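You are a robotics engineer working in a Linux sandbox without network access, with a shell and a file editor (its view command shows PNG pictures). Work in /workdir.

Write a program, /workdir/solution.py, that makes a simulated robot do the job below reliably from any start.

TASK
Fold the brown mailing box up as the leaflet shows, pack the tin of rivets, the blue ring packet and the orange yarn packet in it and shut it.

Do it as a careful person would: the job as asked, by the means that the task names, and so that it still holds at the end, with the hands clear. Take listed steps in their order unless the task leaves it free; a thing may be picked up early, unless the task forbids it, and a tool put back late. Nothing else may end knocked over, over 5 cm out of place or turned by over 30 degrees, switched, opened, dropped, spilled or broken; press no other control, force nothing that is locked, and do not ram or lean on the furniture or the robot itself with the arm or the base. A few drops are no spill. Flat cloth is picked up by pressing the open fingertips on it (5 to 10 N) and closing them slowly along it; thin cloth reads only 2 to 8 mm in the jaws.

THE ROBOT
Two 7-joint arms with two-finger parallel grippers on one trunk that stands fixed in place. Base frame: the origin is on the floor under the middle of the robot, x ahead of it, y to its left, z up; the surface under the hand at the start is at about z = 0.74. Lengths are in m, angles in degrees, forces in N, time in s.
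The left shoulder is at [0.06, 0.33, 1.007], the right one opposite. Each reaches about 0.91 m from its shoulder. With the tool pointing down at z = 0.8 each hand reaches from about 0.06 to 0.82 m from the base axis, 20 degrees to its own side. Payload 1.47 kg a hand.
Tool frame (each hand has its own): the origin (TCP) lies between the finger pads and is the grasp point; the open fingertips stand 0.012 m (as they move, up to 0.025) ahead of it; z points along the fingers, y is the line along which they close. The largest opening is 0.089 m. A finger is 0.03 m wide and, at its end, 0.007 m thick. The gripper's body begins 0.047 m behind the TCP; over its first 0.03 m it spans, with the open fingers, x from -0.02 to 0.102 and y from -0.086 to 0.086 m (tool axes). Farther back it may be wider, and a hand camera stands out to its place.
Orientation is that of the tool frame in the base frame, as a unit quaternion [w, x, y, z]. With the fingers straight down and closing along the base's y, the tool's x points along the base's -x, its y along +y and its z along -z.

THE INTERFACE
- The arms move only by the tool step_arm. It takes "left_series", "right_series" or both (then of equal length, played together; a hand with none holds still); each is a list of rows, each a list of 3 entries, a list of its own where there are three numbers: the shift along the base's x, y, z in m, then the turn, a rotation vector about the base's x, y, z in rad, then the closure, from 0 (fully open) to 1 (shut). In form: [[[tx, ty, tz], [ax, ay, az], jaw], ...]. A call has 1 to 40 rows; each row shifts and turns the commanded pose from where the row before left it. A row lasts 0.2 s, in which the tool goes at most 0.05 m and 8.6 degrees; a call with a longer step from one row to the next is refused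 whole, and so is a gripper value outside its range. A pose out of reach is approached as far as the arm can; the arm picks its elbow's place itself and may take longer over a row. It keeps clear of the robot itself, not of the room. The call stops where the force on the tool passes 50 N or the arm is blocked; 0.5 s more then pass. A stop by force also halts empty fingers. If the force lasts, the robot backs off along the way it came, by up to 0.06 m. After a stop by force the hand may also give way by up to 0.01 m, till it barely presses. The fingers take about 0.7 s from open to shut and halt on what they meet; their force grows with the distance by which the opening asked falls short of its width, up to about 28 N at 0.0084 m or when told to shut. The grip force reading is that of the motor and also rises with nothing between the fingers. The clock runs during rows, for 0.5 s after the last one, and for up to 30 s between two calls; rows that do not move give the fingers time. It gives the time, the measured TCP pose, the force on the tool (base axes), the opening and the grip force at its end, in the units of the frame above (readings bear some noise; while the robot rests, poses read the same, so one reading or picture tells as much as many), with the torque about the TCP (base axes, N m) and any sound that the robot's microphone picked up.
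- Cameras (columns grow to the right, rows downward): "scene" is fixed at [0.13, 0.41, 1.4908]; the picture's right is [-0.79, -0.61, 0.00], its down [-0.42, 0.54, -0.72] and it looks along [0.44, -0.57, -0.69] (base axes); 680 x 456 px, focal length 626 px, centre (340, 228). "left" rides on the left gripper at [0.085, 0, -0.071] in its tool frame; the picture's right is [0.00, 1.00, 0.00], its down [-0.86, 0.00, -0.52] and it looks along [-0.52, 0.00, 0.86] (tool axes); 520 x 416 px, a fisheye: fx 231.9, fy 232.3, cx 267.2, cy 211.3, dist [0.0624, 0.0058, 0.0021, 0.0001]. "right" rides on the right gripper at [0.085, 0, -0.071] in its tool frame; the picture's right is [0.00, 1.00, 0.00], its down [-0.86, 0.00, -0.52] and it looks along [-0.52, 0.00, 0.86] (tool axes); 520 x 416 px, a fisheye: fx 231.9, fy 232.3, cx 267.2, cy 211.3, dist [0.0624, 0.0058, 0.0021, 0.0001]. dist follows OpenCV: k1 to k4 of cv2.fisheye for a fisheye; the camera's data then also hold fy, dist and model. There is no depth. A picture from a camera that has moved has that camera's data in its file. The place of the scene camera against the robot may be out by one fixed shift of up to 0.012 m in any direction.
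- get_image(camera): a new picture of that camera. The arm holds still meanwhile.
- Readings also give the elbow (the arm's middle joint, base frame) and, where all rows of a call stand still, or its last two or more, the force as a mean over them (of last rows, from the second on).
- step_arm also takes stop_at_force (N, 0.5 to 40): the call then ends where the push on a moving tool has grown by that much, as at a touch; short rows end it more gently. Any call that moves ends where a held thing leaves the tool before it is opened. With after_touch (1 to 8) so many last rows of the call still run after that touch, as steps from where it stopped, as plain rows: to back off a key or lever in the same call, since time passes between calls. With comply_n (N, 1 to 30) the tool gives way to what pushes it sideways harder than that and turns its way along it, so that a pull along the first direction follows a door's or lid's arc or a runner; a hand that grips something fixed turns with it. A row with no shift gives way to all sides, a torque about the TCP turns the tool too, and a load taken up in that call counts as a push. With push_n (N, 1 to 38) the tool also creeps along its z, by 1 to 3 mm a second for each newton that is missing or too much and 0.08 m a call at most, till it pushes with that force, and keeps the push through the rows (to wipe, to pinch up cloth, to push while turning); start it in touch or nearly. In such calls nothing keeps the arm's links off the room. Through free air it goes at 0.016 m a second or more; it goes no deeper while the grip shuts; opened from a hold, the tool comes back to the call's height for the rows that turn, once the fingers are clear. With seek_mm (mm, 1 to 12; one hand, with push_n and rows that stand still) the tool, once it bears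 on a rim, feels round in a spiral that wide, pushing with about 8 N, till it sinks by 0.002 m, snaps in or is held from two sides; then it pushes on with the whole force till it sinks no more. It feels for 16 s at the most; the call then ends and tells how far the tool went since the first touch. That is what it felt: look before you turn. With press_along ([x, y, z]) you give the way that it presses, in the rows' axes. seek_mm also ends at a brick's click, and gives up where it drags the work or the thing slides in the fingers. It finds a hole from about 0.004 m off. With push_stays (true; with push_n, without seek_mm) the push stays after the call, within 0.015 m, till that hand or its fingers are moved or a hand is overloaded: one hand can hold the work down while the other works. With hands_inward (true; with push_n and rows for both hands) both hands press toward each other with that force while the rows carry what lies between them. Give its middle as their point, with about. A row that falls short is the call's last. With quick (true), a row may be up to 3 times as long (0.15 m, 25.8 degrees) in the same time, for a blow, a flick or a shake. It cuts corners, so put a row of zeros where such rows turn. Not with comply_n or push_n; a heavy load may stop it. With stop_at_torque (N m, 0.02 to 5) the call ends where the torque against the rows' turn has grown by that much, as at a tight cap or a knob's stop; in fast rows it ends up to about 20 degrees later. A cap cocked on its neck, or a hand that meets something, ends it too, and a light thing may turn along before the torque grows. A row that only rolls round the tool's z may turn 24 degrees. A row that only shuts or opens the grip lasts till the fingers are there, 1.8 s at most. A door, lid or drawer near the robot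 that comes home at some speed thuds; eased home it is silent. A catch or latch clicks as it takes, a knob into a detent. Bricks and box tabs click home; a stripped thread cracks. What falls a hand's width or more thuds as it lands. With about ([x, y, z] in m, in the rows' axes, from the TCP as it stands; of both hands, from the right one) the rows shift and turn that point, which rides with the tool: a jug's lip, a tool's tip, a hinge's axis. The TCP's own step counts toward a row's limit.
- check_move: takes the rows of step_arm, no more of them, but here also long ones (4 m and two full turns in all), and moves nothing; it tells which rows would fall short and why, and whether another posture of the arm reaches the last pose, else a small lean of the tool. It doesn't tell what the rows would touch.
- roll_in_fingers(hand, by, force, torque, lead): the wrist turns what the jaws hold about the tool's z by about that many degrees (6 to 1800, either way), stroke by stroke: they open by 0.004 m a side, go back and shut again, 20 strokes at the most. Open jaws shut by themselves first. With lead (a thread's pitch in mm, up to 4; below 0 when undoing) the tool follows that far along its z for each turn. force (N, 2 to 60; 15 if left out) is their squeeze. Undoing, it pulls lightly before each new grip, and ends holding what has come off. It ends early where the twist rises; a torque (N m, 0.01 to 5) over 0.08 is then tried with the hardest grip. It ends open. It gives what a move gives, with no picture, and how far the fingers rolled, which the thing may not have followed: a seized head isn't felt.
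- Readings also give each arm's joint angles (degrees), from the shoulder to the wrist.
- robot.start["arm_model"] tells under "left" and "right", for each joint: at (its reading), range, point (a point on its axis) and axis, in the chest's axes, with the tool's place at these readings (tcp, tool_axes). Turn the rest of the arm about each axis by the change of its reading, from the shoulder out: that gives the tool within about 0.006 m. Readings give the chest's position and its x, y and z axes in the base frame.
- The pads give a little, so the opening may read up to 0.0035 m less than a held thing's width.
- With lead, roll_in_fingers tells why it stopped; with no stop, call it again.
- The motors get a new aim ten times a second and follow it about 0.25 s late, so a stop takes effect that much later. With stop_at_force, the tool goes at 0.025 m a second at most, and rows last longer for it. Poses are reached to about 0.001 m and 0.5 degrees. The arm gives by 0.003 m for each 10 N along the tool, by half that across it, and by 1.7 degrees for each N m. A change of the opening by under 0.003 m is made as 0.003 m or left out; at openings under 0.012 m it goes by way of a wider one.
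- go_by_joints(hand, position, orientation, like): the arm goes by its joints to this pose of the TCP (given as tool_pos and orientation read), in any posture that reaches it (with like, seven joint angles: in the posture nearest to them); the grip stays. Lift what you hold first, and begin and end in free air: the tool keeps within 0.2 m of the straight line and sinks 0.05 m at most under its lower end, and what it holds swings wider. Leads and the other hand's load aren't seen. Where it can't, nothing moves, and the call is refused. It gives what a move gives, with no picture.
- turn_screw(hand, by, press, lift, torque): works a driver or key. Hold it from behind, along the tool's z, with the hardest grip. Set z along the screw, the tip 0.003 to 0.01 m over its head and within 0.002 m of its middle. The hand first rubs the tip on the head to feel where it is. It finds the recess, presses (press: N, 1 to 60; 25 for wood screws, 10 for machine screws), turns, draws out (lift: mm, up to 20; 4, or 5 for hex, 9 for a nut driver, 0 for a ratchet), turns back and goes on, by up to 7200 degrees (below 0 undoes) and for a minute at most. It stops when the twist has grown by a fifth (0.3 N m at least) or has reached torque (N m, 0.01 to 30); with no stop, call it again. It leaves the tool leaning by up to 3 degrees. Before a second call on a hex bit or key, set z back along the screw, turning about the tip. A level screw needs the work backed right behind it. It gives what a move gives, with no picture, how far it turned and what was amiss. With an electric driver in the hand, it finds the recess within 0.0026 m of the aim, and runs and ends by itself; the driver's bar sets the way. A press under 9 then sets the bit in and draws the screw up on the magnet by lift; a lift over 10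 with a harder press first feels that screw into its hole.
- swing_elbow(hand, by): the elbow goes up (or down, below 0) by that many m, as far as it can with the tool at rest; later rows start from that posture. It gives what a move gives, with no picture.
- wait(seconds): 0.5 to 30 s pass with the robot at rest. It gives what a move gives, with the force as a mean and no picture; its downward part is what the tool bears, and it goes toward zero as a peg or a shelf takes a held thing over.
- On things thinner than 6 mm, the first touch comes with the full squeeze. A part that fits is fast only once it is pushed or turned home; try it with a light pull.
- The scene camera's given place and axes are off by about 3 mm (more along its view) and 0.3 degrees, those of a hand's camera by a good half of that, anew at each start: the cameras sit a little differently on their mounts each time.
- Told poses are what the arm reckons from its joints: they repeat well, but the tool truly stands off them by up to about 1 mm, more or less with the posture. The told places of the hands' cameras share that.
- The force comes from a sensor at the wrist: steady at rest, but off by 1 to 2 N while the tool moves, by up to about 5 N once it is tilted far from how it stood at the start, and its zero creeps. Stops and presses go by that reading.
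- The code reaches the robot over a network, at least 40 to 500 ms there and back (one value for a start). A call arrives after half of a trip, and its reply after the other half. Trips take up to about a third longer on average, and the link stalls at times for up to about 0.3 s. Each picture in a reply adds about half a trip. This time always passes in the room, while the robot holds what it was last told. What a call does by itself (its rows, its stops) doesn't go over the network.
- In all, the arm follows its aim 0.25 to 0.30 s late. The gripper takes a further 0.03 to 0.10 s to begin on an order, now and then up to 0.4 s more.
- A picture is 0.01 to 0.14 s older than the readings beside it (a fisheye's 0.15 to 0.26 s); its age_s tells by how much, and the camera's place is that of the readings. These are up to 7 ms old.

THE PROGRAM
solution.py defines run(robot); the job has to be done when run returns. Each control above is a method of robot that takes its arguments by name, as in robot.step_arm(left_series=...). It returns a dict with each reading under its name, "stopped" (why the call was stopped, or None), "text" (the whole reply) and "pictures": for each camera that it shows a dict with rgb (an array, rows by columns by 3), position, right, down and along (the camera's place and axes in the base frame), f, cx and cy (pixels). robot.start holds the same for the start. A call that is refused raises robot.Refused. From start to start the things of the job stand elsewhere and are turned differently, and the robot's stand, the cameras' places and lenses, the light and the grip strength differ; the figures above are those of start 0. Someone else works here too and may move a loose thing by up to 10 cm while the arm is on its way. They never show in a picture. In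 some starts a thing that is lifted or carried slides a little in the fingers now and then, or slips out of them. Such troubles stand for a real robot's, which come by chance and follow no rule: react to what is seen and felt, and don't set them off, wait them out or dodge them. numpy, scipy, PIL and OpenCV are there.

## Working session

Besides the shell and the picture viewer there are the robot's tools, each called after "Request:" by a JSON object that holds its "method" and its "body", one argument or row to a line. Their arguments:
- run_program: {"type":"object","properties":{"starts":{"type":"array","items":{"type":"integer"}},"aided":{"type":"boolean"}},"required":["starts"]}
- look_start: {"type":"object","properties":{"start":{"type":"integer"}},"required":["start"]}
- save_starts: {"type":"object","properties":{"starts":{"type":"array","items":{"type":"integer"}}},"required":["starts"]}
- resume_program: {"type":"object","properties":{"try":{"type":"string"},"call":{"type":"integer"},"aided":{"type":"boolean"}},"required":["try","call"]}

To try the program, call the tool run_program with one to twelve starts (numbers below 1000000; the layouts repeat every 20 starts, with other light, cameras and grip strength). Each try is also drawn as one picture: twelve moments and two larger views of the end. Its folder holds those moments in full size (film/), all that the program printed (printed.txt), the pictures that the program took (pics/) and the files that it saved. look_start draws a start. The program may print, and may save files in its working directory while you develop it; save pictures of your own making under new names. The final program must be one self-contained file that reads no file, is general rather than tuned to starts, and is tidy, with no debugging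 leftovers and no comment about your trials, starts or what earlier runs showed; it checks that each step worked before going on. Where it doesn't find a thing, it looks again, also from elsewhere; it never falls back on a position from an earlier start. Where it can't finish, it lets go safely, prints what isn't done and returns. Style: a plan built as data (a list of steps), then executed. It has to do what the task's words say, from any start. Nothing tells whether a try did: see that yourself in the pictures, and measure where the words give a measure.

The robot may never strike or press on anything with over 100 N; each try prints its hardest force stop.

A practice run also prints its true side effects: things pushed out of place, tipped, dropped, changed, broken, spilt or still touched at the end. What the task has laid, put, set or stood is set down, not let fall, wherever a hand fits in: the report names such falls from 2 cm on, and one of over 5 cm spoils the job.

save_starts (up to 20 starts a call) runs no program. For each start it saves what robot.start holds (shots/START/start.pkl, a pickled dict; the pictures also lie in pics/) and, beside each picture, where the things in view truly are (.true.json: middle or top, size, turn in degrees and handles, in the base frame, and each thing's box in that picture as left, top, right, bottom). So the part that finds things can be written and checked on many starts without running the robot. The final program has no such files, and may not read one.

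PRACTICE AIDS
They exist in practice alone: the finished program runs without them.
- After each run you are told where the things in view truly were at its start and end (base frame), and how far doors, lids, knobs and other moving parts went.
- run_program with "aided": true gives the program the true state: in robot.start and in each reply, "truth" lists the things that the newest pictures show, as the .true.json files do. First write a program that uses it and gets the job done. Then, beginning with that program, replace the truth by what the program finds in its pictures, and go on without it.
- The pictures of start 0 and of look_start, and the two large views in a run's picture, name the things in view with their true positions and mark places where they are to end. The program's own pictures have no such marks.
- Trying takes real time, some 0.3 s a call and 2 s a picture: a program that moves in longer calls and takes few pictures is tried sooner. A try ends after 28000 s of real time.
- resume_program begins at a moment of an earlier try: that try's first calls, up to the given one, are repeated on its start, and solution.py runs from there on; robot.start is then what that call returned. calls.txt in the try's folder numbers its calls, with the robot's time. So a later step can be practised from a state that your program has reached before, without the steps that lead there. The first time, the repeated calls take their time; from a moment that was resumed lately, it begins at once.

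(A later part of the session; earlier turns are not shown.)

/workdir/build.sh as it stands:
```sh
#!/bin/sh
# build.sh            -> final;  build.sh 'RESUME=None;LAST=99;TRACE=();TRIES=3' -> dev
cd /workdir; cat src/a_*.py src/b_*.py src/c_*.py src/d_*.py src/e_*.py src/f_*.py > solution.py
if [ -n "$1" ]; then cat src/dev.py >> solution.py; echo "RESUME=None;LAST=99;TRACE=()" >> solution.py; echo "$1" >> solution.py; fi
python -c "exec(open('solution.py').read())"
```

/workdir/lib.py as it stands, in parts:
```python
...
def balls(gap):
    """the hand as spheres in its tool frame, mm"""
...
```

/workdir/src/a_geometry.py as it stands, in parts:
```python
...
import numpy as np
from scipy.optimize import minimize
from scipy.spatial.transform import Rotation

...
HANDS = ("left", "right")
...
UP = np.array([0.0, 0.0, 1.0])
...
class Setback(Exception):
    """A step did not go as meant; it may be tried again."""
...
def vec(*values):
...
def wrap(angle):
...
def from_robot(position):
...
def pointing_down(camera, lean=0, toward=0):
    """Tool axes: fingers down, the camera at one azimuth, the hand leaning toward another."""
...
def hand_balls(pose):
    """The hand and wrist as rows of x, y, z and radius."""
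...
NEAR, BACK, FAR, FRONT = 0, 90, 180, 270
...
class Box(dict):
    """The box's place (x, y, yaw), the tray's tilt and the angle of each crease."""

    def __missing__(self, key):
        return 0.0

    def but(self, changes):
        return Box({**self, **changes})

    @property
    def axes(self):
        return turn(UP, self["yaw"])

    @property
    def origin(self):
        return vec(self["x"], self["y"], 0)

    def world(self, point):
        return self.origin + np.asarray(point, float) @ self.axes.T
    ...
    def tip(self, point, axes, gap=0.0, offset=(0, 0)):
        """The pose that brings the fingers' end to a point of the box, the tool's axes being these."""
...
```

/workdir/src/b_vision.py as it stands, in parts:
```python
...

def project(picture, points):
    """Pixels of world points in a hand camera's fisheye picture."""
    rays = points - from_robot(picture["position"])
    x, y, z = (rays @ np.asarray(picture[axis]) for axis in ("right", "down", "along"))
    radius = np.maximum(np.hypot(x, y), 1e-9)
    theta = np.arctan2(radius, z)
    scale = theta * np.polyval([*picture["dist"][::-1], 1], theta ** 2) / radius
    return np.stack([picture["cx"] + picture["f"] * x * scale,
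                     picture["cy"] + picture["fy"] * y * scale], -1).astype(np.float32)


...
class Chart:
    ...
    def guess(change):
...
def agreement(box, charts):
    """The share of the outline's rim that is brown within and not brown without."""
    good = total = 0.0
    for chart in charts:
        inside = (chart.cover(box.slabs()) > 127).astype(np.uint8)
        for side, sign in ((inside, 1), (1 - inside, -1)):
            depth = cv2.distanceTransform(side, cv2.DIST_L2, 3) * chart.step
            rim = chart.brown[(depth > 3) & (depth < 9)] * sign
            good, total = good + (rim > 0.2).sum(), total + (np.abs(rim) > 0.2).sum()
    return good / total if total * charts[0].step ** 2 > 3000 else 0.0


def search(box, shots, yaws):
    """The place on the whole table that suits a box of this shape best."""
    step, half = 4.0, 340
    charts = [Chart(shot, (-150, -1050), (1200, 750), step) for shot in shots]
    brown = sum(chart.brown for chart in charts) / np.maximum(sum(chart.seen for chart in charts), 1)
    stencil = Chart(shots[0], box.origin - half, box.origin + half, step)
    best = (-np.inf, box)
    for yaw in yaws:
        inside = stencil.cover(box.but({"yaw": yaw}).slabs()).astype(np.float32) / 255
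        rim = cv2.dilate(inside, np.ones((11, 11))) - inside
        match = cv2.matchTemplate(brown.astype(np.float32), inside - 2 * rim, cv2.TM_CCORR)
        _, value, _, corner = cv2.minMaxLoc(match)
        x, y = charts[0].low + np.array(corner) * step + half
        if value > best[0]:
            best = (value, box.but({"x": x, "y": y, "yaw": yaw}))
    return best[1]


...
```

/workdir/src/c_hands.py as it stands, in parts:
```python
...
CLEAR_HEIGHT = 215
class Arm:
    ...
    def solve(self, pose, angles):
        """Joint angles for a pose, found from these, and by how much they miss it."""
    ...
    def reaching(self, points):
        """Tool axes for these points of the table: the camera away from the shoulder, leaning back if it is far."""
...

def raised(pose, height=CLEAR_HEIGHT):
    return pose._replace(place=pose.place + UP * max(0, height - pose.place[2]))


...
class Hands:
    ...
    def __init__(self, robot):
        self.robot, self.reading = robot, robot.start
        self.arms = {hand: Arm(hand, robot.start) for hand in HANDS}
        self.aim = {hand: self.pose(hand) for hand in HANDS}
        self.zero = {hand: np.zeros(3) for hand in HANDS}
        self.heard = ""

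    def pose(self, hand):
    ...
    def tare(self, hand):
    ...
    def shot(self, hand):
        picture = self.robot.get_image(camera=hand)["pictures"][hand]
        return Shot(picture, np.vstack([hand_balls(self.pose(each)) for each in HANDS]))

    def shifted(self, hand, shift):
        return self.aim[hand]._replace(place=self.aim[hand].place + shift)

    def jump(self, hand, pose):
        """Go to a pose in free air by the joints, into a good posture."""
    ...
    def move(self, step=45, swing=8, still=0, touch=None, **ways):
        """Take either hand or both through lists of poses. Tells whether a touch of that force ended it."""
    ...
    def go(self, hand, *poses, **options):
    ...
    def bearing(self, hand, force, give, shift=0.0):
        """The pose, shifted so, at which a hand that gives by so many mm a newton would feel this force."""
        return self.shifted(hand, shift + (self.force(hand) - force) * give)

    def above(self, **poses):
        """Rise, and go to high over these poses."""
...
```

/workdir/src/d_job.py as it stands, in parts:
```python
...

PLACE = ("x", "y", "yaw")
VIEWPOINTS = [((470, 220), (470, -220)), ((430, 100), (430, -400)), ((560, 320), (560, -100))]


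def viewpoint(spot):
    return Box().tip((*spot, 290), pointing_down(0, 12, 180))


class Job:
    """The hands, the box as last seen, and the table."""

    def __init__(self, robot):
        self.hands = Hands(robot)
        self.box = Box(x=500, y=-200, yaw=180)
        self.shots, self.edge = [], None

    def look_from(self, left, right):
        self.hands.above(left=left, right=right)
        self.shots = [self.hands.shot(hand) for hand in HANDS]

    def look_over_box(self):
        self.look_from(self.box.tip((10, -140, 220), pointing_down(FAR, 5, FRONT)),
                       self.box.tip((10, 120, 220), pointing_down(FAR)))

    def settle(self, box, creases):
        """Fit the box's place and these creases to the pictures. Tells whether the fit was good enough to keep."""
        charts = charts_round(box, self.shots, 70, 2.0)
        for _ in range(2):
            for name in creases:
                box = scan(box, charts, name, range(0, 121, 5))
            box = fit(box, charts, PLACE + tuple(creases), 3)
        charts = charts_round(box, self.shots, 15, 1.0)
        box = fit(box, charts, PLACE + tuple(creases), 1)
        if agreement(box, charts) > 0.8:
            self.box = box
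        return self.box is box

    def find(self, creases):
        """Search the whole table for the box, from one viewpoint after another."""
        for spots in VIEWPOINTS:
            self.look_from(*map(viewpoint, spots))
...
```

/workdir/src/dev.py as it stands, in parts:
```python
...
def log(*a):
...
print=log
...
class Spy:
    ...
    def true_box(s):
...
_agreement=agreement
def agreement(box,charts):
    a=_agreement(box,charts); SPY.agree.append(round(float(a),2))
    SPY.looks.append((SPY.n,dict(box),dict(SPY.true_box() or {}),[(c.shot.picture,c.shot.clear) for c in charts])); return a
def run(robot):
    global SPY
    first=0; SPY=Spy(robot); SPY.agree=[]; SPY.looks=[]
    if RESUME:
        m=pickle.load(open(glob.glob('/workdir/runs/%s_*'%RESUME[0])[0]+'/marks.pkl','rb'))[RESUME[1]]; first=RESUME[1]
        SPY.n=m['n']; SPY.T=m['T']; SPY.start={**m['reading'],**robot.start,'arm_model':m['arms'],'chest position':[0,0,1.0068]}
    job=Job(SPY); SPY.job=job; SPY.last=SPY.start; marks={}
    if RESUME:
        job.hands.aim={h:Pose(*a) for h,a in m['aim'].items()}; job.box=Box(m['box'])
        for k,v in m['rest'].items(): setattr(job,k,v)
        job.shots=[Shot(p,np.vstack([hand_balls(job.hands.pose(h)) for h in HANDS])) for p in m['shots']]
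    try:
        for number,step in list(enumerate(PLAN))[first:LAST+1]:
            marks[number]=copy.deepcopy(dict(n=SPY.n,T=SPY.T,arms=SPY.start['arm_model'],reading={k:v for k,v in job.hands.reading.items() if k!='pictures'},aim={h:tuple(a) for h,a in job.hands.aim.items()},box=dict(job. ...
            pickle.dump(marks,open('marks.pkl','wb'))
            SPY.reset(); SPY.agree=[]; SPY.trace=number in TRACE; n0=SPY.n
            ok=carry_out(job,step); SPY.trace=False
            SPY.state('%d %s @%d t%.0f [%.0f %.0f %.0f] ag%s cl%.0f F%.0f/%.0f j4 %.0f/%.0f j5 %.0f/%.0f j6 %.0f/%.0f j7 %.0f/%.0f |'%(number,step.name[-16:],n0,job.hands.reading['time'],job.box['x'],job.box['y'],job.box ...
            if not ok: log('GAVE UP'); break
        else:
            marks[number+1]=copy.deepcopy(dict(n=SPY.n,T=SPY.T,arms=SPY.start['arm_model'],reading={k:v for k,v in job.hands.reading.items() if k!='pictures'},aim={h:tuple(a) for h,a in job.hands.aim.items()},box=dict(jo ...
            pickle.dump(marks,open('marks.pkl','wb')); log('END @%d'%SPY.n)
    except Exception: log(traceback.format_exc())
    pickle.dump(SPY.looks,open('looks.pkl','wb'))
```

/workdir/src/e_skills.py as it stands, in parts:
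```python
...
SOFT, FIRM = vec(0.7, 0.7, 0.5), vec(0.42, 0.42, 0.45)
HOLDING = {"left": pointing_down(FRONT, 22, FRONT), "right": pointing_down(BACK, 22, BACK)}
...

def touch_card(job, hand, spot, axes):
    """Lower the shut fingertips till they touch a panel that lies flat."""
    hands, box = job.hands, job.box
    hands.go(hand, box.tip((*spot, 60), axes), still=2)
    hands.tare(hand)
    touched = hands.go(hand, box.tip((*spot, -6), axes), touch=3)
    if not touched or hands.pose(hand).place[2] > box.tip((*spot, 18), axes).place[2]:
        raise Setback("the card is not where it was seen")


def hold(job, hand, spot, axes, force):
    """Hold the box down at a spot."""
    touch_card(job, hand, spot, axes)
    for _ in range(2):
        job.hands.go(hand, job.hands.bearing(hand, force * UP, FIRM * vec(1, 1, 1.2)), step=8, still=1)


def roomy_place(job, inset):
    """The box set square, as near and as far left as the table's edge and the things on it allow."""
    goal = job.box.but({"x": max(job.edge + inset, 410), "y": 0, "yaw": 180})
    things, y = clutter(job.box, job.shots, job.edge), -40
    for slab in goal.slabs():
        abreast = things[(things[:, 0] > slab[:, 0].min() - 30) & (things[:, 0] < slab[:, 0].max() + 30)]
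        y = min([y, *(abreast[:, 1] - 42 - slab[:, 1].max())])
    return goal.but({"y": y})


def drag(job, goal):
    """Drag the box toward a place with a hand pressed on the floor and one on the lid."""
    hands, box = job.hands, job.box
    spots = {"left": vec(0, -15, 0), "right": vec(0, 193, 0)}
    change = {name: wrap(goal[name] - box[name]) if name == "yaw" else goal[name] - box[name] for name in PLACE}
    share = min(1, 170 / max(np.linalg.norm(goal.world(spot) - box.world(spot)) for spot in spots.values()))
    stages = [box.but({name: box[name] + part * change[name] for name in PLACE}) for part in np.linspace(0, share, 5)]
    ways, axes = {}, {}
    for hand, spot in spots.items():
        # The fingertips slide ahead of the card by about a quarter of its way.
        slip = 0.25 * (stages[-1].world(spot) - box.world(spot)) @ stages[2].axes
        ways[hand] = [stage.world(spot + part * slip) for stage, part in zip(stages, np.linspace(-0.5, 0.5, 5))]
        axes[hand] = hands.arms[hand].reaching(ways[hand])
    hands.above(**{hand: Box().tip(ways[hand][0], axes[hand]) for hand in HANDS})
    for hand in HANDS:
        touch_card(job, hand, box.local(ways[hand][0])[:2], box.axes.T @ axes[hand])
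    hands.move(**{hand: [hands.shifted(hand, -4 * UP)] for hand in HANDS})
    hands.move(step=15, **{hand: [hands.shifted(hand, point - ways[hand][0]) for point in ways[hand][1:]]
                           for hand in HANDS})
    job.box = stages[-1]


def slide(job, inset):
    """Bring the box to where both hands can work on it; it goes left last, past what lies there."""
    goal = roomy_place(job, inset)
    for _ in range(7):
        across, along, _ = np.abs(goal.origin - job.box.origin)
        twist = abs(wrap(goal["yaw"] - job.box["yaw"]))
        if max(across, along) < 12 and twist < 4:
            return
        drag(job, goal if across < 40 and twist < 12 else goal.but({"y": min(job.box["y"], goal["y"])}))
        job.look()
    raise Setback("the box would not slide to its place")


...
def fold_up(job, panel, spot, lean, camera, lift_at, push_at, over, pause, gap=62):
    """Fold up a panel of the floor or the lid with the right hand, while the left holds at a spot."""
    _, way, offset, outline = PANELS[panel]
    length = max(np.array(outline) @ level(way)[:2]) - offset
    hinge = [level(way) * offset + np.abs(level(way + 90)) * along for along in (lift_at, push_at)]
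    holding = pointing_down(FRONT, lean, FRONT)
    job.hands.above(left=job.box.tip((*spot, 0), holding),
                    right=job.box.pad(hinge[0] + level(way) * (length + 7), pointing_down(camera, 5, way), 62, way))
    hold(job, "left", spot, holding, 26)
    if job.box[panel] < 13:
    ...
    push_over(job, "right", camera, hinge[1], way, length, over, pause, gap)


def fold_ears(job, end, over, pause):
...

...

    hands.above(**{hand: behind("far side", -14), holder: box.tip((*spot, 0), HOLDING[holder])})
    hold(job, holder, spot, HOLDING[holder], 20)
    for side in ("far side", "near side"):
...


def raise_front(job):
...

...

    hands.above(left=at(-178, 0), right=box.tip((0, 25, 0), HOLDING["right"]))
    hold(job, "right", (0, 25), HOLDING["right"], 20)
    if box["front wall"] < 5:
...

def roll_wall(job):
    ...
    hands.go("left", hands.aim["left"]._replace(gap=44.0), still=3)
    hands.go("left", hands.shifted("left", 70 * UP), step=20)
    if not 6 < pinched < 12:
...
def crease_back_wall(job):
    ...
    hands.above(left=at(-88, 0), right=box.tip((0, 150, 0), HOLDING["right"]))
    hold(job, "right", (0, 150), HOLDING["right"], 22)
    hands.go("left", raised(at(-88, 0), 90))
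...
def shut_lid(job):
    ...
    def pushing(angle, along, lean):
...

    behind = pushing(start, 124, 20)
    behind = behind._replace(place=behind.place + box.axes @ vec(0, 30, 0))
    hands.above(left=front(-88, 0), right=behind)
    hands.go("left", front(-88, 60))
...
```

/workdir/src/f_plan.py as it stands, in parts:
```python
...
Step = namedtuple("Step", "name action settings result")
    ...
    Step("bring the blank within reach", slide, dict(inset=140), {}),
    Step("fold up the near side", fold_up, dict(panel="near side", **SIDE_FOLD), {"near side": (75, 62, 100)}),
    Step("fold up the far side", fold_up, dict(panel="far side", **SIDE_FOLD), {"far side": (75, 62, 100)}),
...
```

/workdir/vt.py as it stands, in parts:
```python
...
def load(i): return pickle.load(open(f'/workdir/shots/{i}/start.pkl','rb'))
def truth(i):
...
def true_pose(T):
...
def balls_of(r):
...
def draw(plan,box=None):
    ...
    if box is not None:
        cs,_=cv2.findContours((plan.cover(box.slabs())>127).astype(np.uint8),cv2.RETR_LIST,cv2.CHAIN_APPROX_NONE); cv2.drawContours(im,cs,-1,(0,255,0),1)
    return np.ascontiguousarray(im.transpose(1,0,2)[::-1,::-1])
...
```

```bash
cd /workdir; python - <<'E'
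s=open('src/a_geometry.py').read()
s=s.replace("from scipy.optimize import minimize\n","")
open('src/a_geometry.py','w').write(s)
s=open('src/b_vision.py').read()
a=s.index('def project'); b=s.index('def agreement')
s=s[:a]+'''PLACE = ("x", "y", "yaw")


def project(picture, eye, axes, points):
    """Pixels of world points in a hand camera's fisheye picture."""
    x, y, z = np.moveaxis((points - eye) @ axes, -1, 0)
    radius = np.maximum(np.hypot(x, y), 1e-9)
    theta = np.arctan2(radius, z)
    scale = theta * np.polyval([*picture["dist"][::-1], 1], theta ** 2) / radius
    return np.stack([picture["cx"] + picture["f"] * x * scale,
                     picture["cy"] + picture["fy"] * y * scale], -1).astype(np.float32)


def remounted(eye, axes, error):
    """A camera's place and axes after a shift and a turn in its own axes."""
    return eye + axes @ error[:3], axes @ Rotation.from_rotvec(np.radians(error[3:])).as_matrix()


class Shot:
    """A hand camera's picture, balanced to a grey table, and where the robot doesn't hide it."""

    def __init__(self, picture, error, balls):
        self.picture = picture
        told = np.column_stack([picture[axis] for axis in ("right", "down", "along")])
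        self.eye, self.axes = remounted(from_robot(picture["position"]), told, error)
        rgb = cv2.GaussianBlur(picture["rgb"].astype(np.float32), (0, 0), 0.6) + 4
        rows, columns = np.indices(rgb.shape[:2])
        self.clear = ((np.hypot(columns - picture["cx"], rows - picture["cy"]) < 255) & (rows < 335)).astype(np.uint8)
        spans = np.linalg.norm(balls[:, :3] - self.eye, axis=1)
        for ball, span, pixel in zip(balls, spans, self.pixels(balls[:, :3])):
            if ball[3] < 0.3 * span or span > 130:
                radius = picture["f"] * np.arcsin(min(1.0, (1.1 * ball[3] + 2) / span))
                cv2.circle(self.clear, (int(pixel[0]), int(pixel[1])), int(radius), 0, -1)
        seen = rgb[self.clear > 0]
        seen = seen[seen.min(1) > 0.6 * np.median(seen.min(1))]
        warmth = np.log(seen[:, 0] / seen[:, 2])
        grey = np.median(seen[np.abs(warmth - np.percentile(warmth, 20)) < 0.08], 0)
        self.rgb = (rgb / grey).astype(np.float32)

    def pixels(self, points):
        return project(self.picture, self.eye, self.axes, points)


class Chart:
    """A shot laid out on a level plane, as a map seen from above."""

    def __init__(self, shot, low, high, step, height=0.0):
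        self.shot, self.low, self.step, self.height = shot, np.asarray(low, float)[:2], step, height
        x, y = np.meshgrid(np.arange(low[0], high[0], step), np.arange(low[1], high[1], step))
        self.points = np.dstack([x, y, np.full_like(x, height)])
        pixels = shot.pixels(self.points)
        self.rgb = cv2.remap(shot.rgb, pixels, None, cv2.INTER_LINEAR, borderValue=(1, 1, 1))
        self.seen = cv2.remap(shot.clear, pixels, None, cv2.INTER_NEAREST) > 0
        self.warmth = np.log(self.rgb[..., 0] / self.rgb[..., 2])
        self.trust = (np.clip((self.rgb[..., 0] - 0.1) / 0.1, 0, 1) * self.seen).astype(np.float32)
        self.brown = np.clip((self.warmth - 0.28) / 0.16, -1, 1) * self.trust

    def cover(self, solids):
        """What convex solids hide of the plane from the camera, as a mask from 0 to 1."""
        mask, eye = np.zeros(self.seen.shape, np.uint8), self.shot.eye
        for solid in solids:
            stretch = (eye[2] - self.height) / np.maximum(eye[2] - solid[:, 2:], 20)
            pixels = (eye[:2] + (solid[:, :2] - eye[:2]) * stretch - self.low) / self.step
            cv2.fillConvexPoly(mask, cv2.convexHull((pixels * 16).astype(np.int32)), 255, cv2.LINE_AA, 4)
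        return mask.astype(np.float32) / 255

    def misfit(self, solids, blur):
        """How much more or less brown there is than these solids would make."""
        excess = self.brown - self.trust * (2 * self.cover(solids) - 1)
        return cv2.GaussianBlur(excess, (0, 0), blur / self.step).ravel() * self.step * np.sqrt(blur / 60)


def charts_round(box, shots, margin, step):
    charts, corners = [], np.vstack(box.slabs())
    for shot in shots:
        stretch = shot.eye[2] / np.maximum(shot.eye[2] - corners[:, 2:], 0.4 * shot.eye[2])
        shadow = shot.eye[:2] + (corners[:, :2] - shot.eye[:2]) * stretch
        charts.append(Chart(shot, shadow.min(0) - margin, shadow.max(0) + margin, step))
    return charts


def least_misfit(misfit, start, spread, rounds):
    """The values near these, by about their spread, that make a misfit least (Gauss-Newton)."""
    change, units = np.zeros(len(start)), np.eye(len(start))
    for _ in range(rounds):
        values = start + change * spread
        slope = np.array([misfit(values + unit * spread / 2) - misfit(values - unit * spread / 2) for unit in units])
        change -= np.linalg.solve(slope @ slope.T + units, slope @ misfit(values) + change)
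    return start + change * spread


def fit(box, charts, creases, blur):
    """The box with its place and these creases changed to suit the pictures."""
    names = (*PLACE, *creases)

    def misfit(values):
        slabs = box.but(dict(zip(names, values))).slabs()
        return np.concatenate([chart.misfit(slabs, blur) for chart in charts])

    spread = blur * vec(1.5, 1.5, 0.5, *[3] * len(creases))
    return box.but(dict(zip(names, least_misfit(misfit, vec(*(box[name] for name in names)), spread, 4))))


def mounting_errors(box, shots):
    """How each camera sits on its hand, from its shots of the flat blank out of several directions."""
    charts = {hand: charts_round(box, shots[hand], 25, 1.5) for hand in HANDS}

    def misfit(values):
        slabs, parts = box.but(dict(zip(PLACE, values))).slabs(), []
        for hand, error in zip(HANDS, values[3:].reshape(2, 6)):
            for chart in charts[hand]:
                shot = chart.shot
                eye, axes = remounted(shot.eye, shot.axes, error)
                parts.append(chart.misfit([shot.eye + (slab - eye) @ axes @ shot.axes.T for slab in slabs], 3))
        return np.concatenate(parts)

    start = vec(*(box[name] for name in PLACE), *np.zeros(12))
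    values = least_misfit(misfit, start, vec(4, 4, 1, *[2, 2, 2.5, 0.3, 0.3, 0.3] * 2), 4)
    return dict(zip(HANDS, values[3:].reshape(2, 6)))


def scan(box, charts, name):
    """The box with that angle of a crease which suits the pictures best; in doubt, the one it has."""
    def merit(guess):
        brown = sum(np.vdot(chart.cover(guess.slabs()), chart.brown) * chart.step ** 2 for chart in charts)
        return brown - 4 * abs(guess[name] - box[name])

    return max([box] + [box.but({name: float(angle)}) for angle in range(0, 121, 6)], key=merit)


'''+s[b:]
s=s.replace("(chart.cover(box.slabs()) > 127)","(chart.cover(box.slabs()) > 0.5)").replace('''stencil.cover(box.but({"yaw": yaw}).slabs()).astype(np.float32) / 255''','''stencil.cover(box.but({"yaw": yaw}).slabs())''')
open('src/b_vision.py','w').write(s)

s=open('src/c_hands.py').read()
s=s.replace("return Shot(picture, np.vstack","return Shot(picture, self.mounting[hand], np.vstack").replace('''        self.heard = ""
''','''        self.mounting = {hand: np.zeros(6) for hand in HANDS}
        self.heard = ""
''')
open('src/c_hands.py','w').write(s)

s=open('src/d_job.py').read()
s=s.replace('PLACE = ("x", "y", "yaw")\n','')
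a=s.index('    def look_over_box')
s=s[:a]+'''    def look_over_box(self, camera=FAR, height=220):
        self.look_from(self.box.tip((10, -140, height), pointing_down(camera)),
                       self.box.tip((10, 120, height), pointing_down(camera)))

    def settle(self, box, creases):
        """Fit a guess at the box to the pictures. Tells whether the fit was good enough to keep."""
        charts = charts_round(box, self.shots, 80, 3.0)
        box = fit(box, charts, (), 9)
        for name in creases:
            box = scan(box, charts, name)
        box = fit(box, charts, creases, 5)
        charts = charts_round(box, self.shots, 20, 1.2)
        box = fit(box, charts, creases, 2)
        if agreement(box, charts) > 0.8:
            self.box = box
        return self.box is box

    def find(self, creases):
        """Search the whole table for the box, from one viewpoint after another."""
        for spots in VIEWPOINTS:
            self.look_from(*map(viewpoint, spots))
            if self.settle(search(self.box, self.shots, range(0, 360, 5)), creases):
                return
        raise Setback("the box is not to be seen")

    def look(self, creases=()):
        """Measure the box's place and these creases."""
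        for _ in range(2):
            self.look_over_box()
            if self.settle(self.box, creases):
                return
            if not self.settle(search(self.box, self.shots, self.box["yaw"] + np.arange(-40, 41, 5)), creases):
                self.find(creases)
'''
open('src/d_job.py','w').write(s)

s=open('src/e_skills.py').read()
s=s.replace('''def touch_card(''','''def calibrate(job):
    """Learn how the cameras sit on the hands, by seeing the flat blank from several sides."""
    views = []
    for camera in (FRONT, BACK, FAR):
        job.look_over_box(camera)
        views.append(job.shots)
    for hand, error in mounting_errors(job.box, dict(zip(HANDS, zip(*views)))).items():
        job.hands.mounting[hand] += error
    job.look()


def touch_card(''')
s=s.replace('''    for _ in range(2):
        job.hands.go(hand, job.hands.bearing(hand, force * UP, FIRM * vec(1, 1, 1.2)), step=8, still=1)
''','''    for share in (0.3, 0.6, 0.85, 1, 1):
        job.hands.go(hand, job.hands.bearing(hand, share * force * UP, FIRM), step=3)
''')
a=s.index('def drag('); b=s.index('def slide(')
s=s[:a]+'''def drag(job, goal):
    """Drag the box toward a place with one hand pressed on the floor and one on the lid."""
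    hands, box = job.hands, job.box
    spots = {"left": vec(0, -15, 0), "right": vec(0, 193, 0)}
    shift, twist = goal.origin - box.origin, wrap(goal["yaw"] - box["yaw"])
    share = min(1, 150 / max(np.linalg.norm(goal.world(spot) - box.world(spot)) for spot in spots.values()))
    stages = [box.moved(part * shift, part * twist) for part in np.linspace(0, share, 5)]
    ways = {}
    for hand, spot in spots.items():
        # The fingertips slide ahead of the card by nearly a third of its way.
        slip = 0.3 * (stages[-1].world(spot) - box.world(spot)) @ stages[2].axes
        axes = stages[2].axes.T @ hands.arms[hand].reaching([stage.world(spot) for stage in stages])
        ways[hand] = [stage.tip(spot + part * slip, axes) for stage, part in zip(stages, np.linspace(-0.5, 0.5, 5))]
    hands.above(**{hand: way[0] for hand, way in ways.items()})
    for hand, way in ways.items():
        touch_card(hands, hand, way[0])
    pressed = {hand: hands.aim[hand].place - 5 * UP - way[0].place for hand, way in ways.items()}
    hands.move(step=15, swing=4, **{hand: [pose._replace(place=pose.place + pressed[hand]) for pose in way]
                                    for hand, way in ways.items()})
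    job.box = stages[-1]


'''+s[b:]
a=s.index('def touch_card('); b=s.index('def roomy_place')
s=s[:a]+'''def touch_card(hands, hand, pose):
    """Lower the shut fingertips toward a pose on the table till they touch the card that lies there."""
    hands.go(hand, moved(pose, 60 * UP), still=2)
    hands.tare(hand)
    if not hands.go(hand, moved(pose, -6 * UP), touch=3) or hands.pose(hand).place[2] > pose.place[2] + 18:
        raise Setback("the card is not where it was seen")


def hold(hands, hand, pose, force):
    """Hold the box down, building the force up bit by bit so that it doesn't slide."""
    touch_card(hands, hand, pose)
    for share in (0.3, 0.6, 0.85, 1, 1):
        hands.go(hand, hands.bearing(hand, share * force * UP, FIRM), step=3)


'''+s[b:]
s=s.replace('''    holding = pointing_down(FRONT, lean, FRONT)
    job.hands.above(left=job.box.tip((*spot, 0), holding),
''','''    holding = job.box.tip((*spot, 0), pointing_down(FRONT, lean, FRONT))
    job.hands.above(left=holding,
''').replace('hold(job, "left", spot, holding, 26)','hold(job.hands, "left", holding, 26)')
s=s.replace('hold(job, holder, spot, HOLDING[holder], 20)','hold(hands, holder, box.tip((*spot, 0), HOLDING[holder]), 20)')
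s=s.replace('hold(job, "right", (0, 25), HOLDING["right"], 20)','hold(hands, "right", box.tip((0, 25, 0), HOLDING["right"]), 20)')
s=s.replace('hold(job, "right", (0, 150), HOLDING["right"], 22)','hold(hands, "right", box.tip((0, 150, 0), HOLDING["right"]), 22)')
s=s.replace('''    behind = pushing(start, 124, 20)
    behind = behind._replace(place=behind.place + box.axes @ vec(0, 30, 0))
''','''    behind = moved(pushing(start, 124, 20), box.axes @ vec(0, 30, 0))
''').replace('hands.go("left", hands.shifted("left", 70 * UP), step=20)','hands.go("left", moved(hands.aim["left"], 70 * UP), step=20)')
s=s.replace("[pose._replace(place=pose.place + pressed[hand]) for pose in way]\n                                    for hand","[moved(pose, pressed[hand]) for pose in way]\n                                    for hand")
open('src/e_skills.py','w').write(s)

s=open('src/c_hands.py').read()
s=s.replace('''    def shifted(self, hand, shift):
        return self.aim[hand]._replace(place=self.aim[hand].place + shift)

''','').replace("return self.shifted(hand, shift + (","return moved(self.aim[hand], shift + (")
s=s.replace('''def raised(pose, height=CLEAR_HEIGHT):
    return pose._replace(place=pose.place + UP * max(0, height - pose.place[2]))''','''def moved(pose, shift):
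    return pose._replace(place=pose.place + shift)


def raised(pose, height=CLEAR_HEIGHT):
    return moved(pose, UP * max(0, height - pose.place[2]))''')
open('src/c_hands.py','w').write(s)
s=open('src/a_geometry.py').read()
s=s.replace('''    @property
    def axes(self):''','''    def moved(self, shift, twist):
        return self.but({"x": self["x"] + shift[0], "y": self["y"] + shift[1], "yaw": self["yaw"] + twist})

    @property
    def axes(self):''')
open('src/a_geometry.py','w').write(s)
s=open('src/f_plan.py').read()
s=s.replace('''    Step("fold up the near side"''','''    Step("calibrate the cameras", calibrate, {}, {}),
    Step("fold up the near side"''')
open('src/f_plan.py','w').write(s)

s=open('src/dev.py').read()
s=s.replace("[(c.shot.picture,c.shot.clear) for c in charts]","[(c.shot.picture,c.shot.clear,SPY.job.hands.mounting[h].copy()) for c,h in zip(charts,HANDS)]")
s=s.replace("job.shots=[Shot(p,np.vstack([hand_balls(job.hands.pose(h)) for h in HANDS])) for p in m['shots']]","job.hands.mounting=m['mount']; job.shots=[Shot(p,m['mount'][k],np.vstack([hand_balls(job.hands.pose(h)) for h in HANDS])) for p,k in zip(m['shots'],HANDS)]")
s=s.replace("dict(n=SPY.n,T=SPY.T,","dict(n=SPY.n,mount=job.hands.mounting,T=SPY.T,")
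s=s.replace("def run(robot):","""_me=mounting_errors
def mounting_errors(box,shots):
    t0=time.time(); e=_me(box,shots); log('   mount',{h:np.round(v,2).tolist() for h,v in e.items()},'%.0fs'%(time.time()-t0))
    pickle.dump((dict(box),dict(SPY.true_box() or {}),{h:[(s.picture,s.clear) for s in v] for h,v in shots.items()}),open('calib.pkl','wb')); return e
def run(robot):""")
open('src/dev.py','w').write(s)
s=open('vt.py').read()
s=s.replace("(plan.cover(box.slabs())>127)","(plan.cover(box.slabs())>.5)")
open('vt.py','w').write(s)
E
cat > lk.py <<'E'
exec(open('/workdir/vt.py').read())
def mk(p,clear,err=np.zeros(6)):
    s=Shot(p,err,np.array([[0,0,1e5,1.]])); s.clear=clear; return s
def looks(run):
    return [(n,Box(b),Box(t),[mk(*p) for p in ps]) for n,b,t,ps in pickle.load(open(glob.glob('/workdir/runs/%s_*'%run)[0]+'/looks.pkl','rb'))]
E
cat > t1.py <<'E'
exec(open('vt.py').read())
for i in range(20):
    S=load(i); tp=true_pose(truth(i)); t0=time.time()
    shots=[Shot(S['pictures'][h],np.zeros(6),balls_of(S)) for h in ('right','left')]
    b=search(Box(x=500,y=-200),shots,range(0,360,5)); t1=time.time(); b=b.moved((15,-12),4)
    C=charts_round(b,shots,80,3.); b=fit(b,C,(),9); b=fit(b,C,(),5)
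    P=charts_round(b,shots,20,1.2); b=fit(b,P,(),2)
    print(i,np.array([b['x']-tp[0],b['y']-tp[1],wrap(b['yaw']-tp[2])]),'%.2f'%agreement(b,P),'%.1f %.1f'%(t1-t0,time.time()-t1))
E
python t1.py; ./build.sh "LAST=99;TRIES=1"
```

```text
0 [-2.4   0.56 -0.39] 0.99 0.7 0.6
1 [-0.62  0.74 -0.27] 0.95 0.7 0.6
2 [-2.28 -1.1   0.09] 0.99 0.7 0.5
3 [-0.38 -1.17 -0.13] 0.97 0.7 0.5
4 [-0.52  1.93  0.09] 0.92 0.8 0.5
5 [-1.8  -0.95  0.12] 0.98 0.7 0.6
6 [-2.51 -0.64 -0.05] 0.98 1.3 0.7
7 [ 0.04 -2.9  -0.35] 0.98 1.0 0.6
8 [-0.71 -1.96  0.04] 0.97 0.8 0.4
9 [-1.57  0.98 -0.14] 0.91 0.7 0.5
10 [-2.18 -0.54 -0.01] 0.96 0.7 0.5
11 [-1.7  -0.05 -0.34] 0.98 0.8 0.6
12 [-1.69 -1.09 -0.07] 0.97 0.8 0.5
13 [-1.15 -2.26 -0.31] 0.92 0.7 0.5
14 [-2.1  -1.38 -0.41] 0.96 0.8 0.5
15 [-1.08 -0.88 -0.27] 0.98 0.7 0.6
16 [-2.78 -1.71  0.  ] 0.95 0.8 0.5
17 [-3.99 -0.83  0.14] 0.90 1.2 0.8
18 [ 1.59 -2.48 -0.04] 0.99 0.9 0.6
19 [-0.26 -3.06 -0.29] 0.96 0.7 0.4
```

```bash
cd /workdir && ls && wc -l src/*.py && cat build.sh logs.sh && cat src/a_geometry.py
```

```text
build.sh
dev.py
e1.py
geo.py
last.sh
lib.py
lk.py
logs.sh
mk.sh
pics
runs
shots
show.py
solution.py
src
st1.py
st2.py
st3.py
st4.py
start0
survey.py
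t1.py
t2.py
t3.py
tools_m.py
v
vt.py
  185 src/a_geometry.py
  188 src/b_vision.py
  164 src/c_hands.py
   56 src/d_job.py
   89 src/dev.py
  317 src/e_skills.py
   64 src/f_plan.py
 1063 total
#!/bin/sh
# build.sh            -> final;  build.sh 'RESUME=None;LAST=99;TRACE=();TRIES=3' -> dev
cd /workdir; cat src/a_*.py src/b_*.py src/c_*.py src/d_*.py src/e_*.py src/f_*.py > solution.py
if [ -n "$1" ]; then cat src/dev.py >> solution.py; echo "RESUME=None;LAST=99;TRACE=()" >> solution.py; echo "$1" >> solution.py; fi
python -c "exec(open('solution.py').read())"
#!/bin/sh
for d in $(ls -d /workdir/runs/*|sort -V|tail -${1:-1}); do echo "== $(basename $d)"; cut -c1-${2:-260} $d/log.txt; done
import re
from collections import namedtuple
from functools import lru_cache

import cv2
import numpy as np
from scipy.spatial.transform import Rotation

# Lengths are in mm and angles in degrees. Heights count from the table's top.
TABLE_Z = 740.0
HANDS = ("left", "right")
OTHER = {"left": "right", "right": "left"}
UP = np.array([0.0, 0.0, 1.0])
WIDEST = 88.8

Pose = namedtuple("Pose", "place axes gap")


class Setback(Exception):
    """A step did not go as meant; it may be tried again."""


# ---------------------------------------------------------------- geometry

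def vec(*values):
    return np.array(values, float)


def level(azimuth):
    """The level unit vector at this azimuth."""
    return vec(np.cos(np.radians(azimuth)), np.sin(np.radians(azimuth)), 0)


def turn(axis, angle):
    x, y, z = np.asarray(axis, float) / np.linalg.norm(axis)
    k = np.array([[0, -z, y], [z, 0, -x], [-y, x, 0]])
    return np.eye(3) + np.sin(np.radians(angle)) * k + (1 - np.cos(np.radians(angle))) * k @ k


def wrap(angle):
    return (angle + 180) % 360 - 180


def from_robot(position):
    return np.asarray(position, float) * 1000 - TABLE_Z * UP


def to_robot(point):
    return [float(v) for v in (point + TABLE_Z * UP) / 1000]


def pointing_down(camera, lean=0, toward=0):
    """Tool axes: fingers down, the camera at one azimuth, the hand leaning toward another."""
    return turn(level(toward + 90), lean) @ turn(UP, camera - 180) @ np.diag([-1.0, 1.0, -1.0])


def tip_reach(gap):
    """How far the fingertips stand ahead of the TCP at this opening."""
    return float(np.interp(gap, (0, 22, 44, 58, 75, 89), (24.3, 24.8, 23.3, 21, 17.2, 12.3)))


def hand_balls(pose):
    """The hand and wrist as rows of x, y, z and radius."""
    gap, tip = pose.gap, tip_reach(pose.gap)
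    balls = [(0, 0, -72, 27), (0, 0, -165, 42), (0, 0, -200, 44), (0, 0, -240, 48), (0, 0, -280, 55),
             (90, 0, -80, 22), (65, 0, -103, 9), (48, 0, -115, 9)]
    for s in (-1, 1):
        for x in (-10, 0, 10):
            balls += [(x, s * (gap / 2 + 3), tip - 5, 6)]
            balls += [(0.8 * x, s * (gap / 2 + 6), tip - back, 8) for back in (16, 28)]
        link = np.linspace((0, s * (gap / 2 + 9), tip - 42), (0, s * (44 + 0.36 * gap), -47 - 0.24 * gap), 4)
        balls += [(*point, 13) for point in link]
        balls += [(0, s * 28, -72, 27), (0, s * 22, -100, 33), (0, s * 16, -130, 37)]
    balls = np.array(balls, float)
    return np.column_stack([pose.place + balls[:, :3] @ pose.axes.T, balls[:, 3]])


# ---------------------------------------------------------------- the box
# Its frame lies under the middle of the floor: y points to the lid, x to the near side.

NEAR, BACK, FAR, FRONT = 0, 90, 180, 270
CARD = 3.0


def symmetric(*half):
    return list(half) + [(-x, y) for x, y in half]


def flipped(outline):
    return [(-x, y) for x, y in outline]


SIDE = [(76.5, -73.5), (121.5, -73.5), (121.5, 73.5), (76.5, 73.5)]
FRONT_EAR = [(80, -73.5), (120, -73.5), (120, -113), (110, -131), (80, -131)]
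BACK_EAR = [(80, 73.5), (119, 73.5), (119, 106), (109, 126), (80, 126)]
WING = [(71, 128), (73, 128), (85, 135), (100, 152), (109.5, 168), (109.5, 244), (73, 258), (71, 258)]

# name: (the panel it hangs on, the way it lies from its crease, the crease's offset, its flat outline)
PANELS = {
    "floor": (None, 0, 0, symmetric((76.5, -76.5), (76.5, 76.5))),
    "near side": ("floor", NEAR, 76.5, SIDE),
    "far side": ("floor", FAR, 76.5, flipped(SIDE)),
    "near front ear": ("near side", FRONT, 73.5, FRONT_EAR),
    "far front ear": ("far side", FRONT, 73.5, flipped(FRONT_EAR)),
    "near back ear": ("near side", BACK, 73.5, BACK_EAR),
    "far back ear": ("far side", BACK, 73.5, flipped(BACK_EAR)),
    "front wall": ("floor", FRONT, 76.5, symmetric((77, -76.5), (77, -121.5))),
    "wall top": ("front wall", FRONT, 121.5, symmetric((74, -121.5), (74, -128))),
    "inner wall": ("wall top", FRONT, 128, symmetric((73.5, -128), (71, -171), (60, -172.5))),
    "back wall": ("floor", BACK, 76.5, symmetric((77, 76.5), (77, 122))),
    "lid": ("back wall", BACK, 122, symmetric((73, 122), (73, 264))),
    "near wing": ("lid", NEAR, 71, WING),
    "far wing": ("lid", FAR, 71, flipped(WING)),
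    "flap": ("lid", BACK, 264, symmetric((67, 264), (67, 283), (56, 301))),
}
SLABS = {name: np.array([(x, y, z) for x, y in panel[3] for z in (0, CARD)], float)
         for name, panel in PANELS.items()}


@lru_cache(maxsize=4096)
def crease(way, offset, angle):
    """The rigid motion that folds a panel up about its crease."""
    motion = np.eye(4)
    hinge = level(way) * offset + UP * CARD / 2
    motion[:3, :3] = turn(level(way - 90), angle)
    motion[:3, 3] = hinge - motion[:3, :3] @ hinge
    return motion


def tipped(point, tilt):
    """Where a point of the tray is when the tray is tipped up about the back wall's crease."""
    return (crease(BACK, 76.5, -tilt) @ np.append(point, 1))[:3]


class Box(dict):
    """The box's place (x, y, yaw), the tray's tilt and the angle of each crease."""

    def __missing__(self, key):
        return 0.0

    def but(self, changes):
        return Box({**self, **changes})

    def moved(self, shift, twist):
        return self.but({"x": self["x"] + shift[0], "y": self["y"] + shift[1], "yaw": self["yaw"] + twist})

    @property
    def axes(self):
        return turn(UP, self["yaw"])

    @property
    def origin(self):
        return vec(self["x"], self["y"], 0)

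    def world(self, point):
        return self.origin + np.asarray(point, float) @ self.axes.T

    def local(self, point):
        return (point - self.origin) @ self.axes

    def tip(self, point, axes, gap=0.0, offset=(0, 0)):
        """The pose that brings the fingers' end to a point of the box, the tool's axes being these."""
        axes = self.axes @ axes
        return Pose(self.world(point) - axes @ vec(*offset, tip_reach(gap)), axes, gap)

    def pad(self, point, axes, gap, way):
        """Likewise for the end of the pad that stands this way from the other."""
        return self.tip(point, axes, gap, (0, np.sign(axes[:, 1] @ level(way)) * gap / 2))

    def heel(self, point, axes):
        """Likewise for the corner of the shut fingers that points away from the camera."""
        return self.tip(point, axes, 0.0, (-15, 0))

    def slabs(self):
        """The corners of every panel, in the world."""
        root = np.eye(4)
        root[:3, :3], root[:3, 3] = self.axes, self.origin
        frames = {None: root @ crease(BACK, 76.5, -self["tilt"])}
        corners = []
        for name, (parent, way, offset, _) in PANELS.items():
            angle = self[name] + (self["tilt"] if name == "back wall" else 0)
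            frames[name] = frames[parent] @ crease(way, offset, angle)
            corners.append(SLABS[name] @ frames[name][:3, :3].T + frames[name][:3, 3])
        return corners
```

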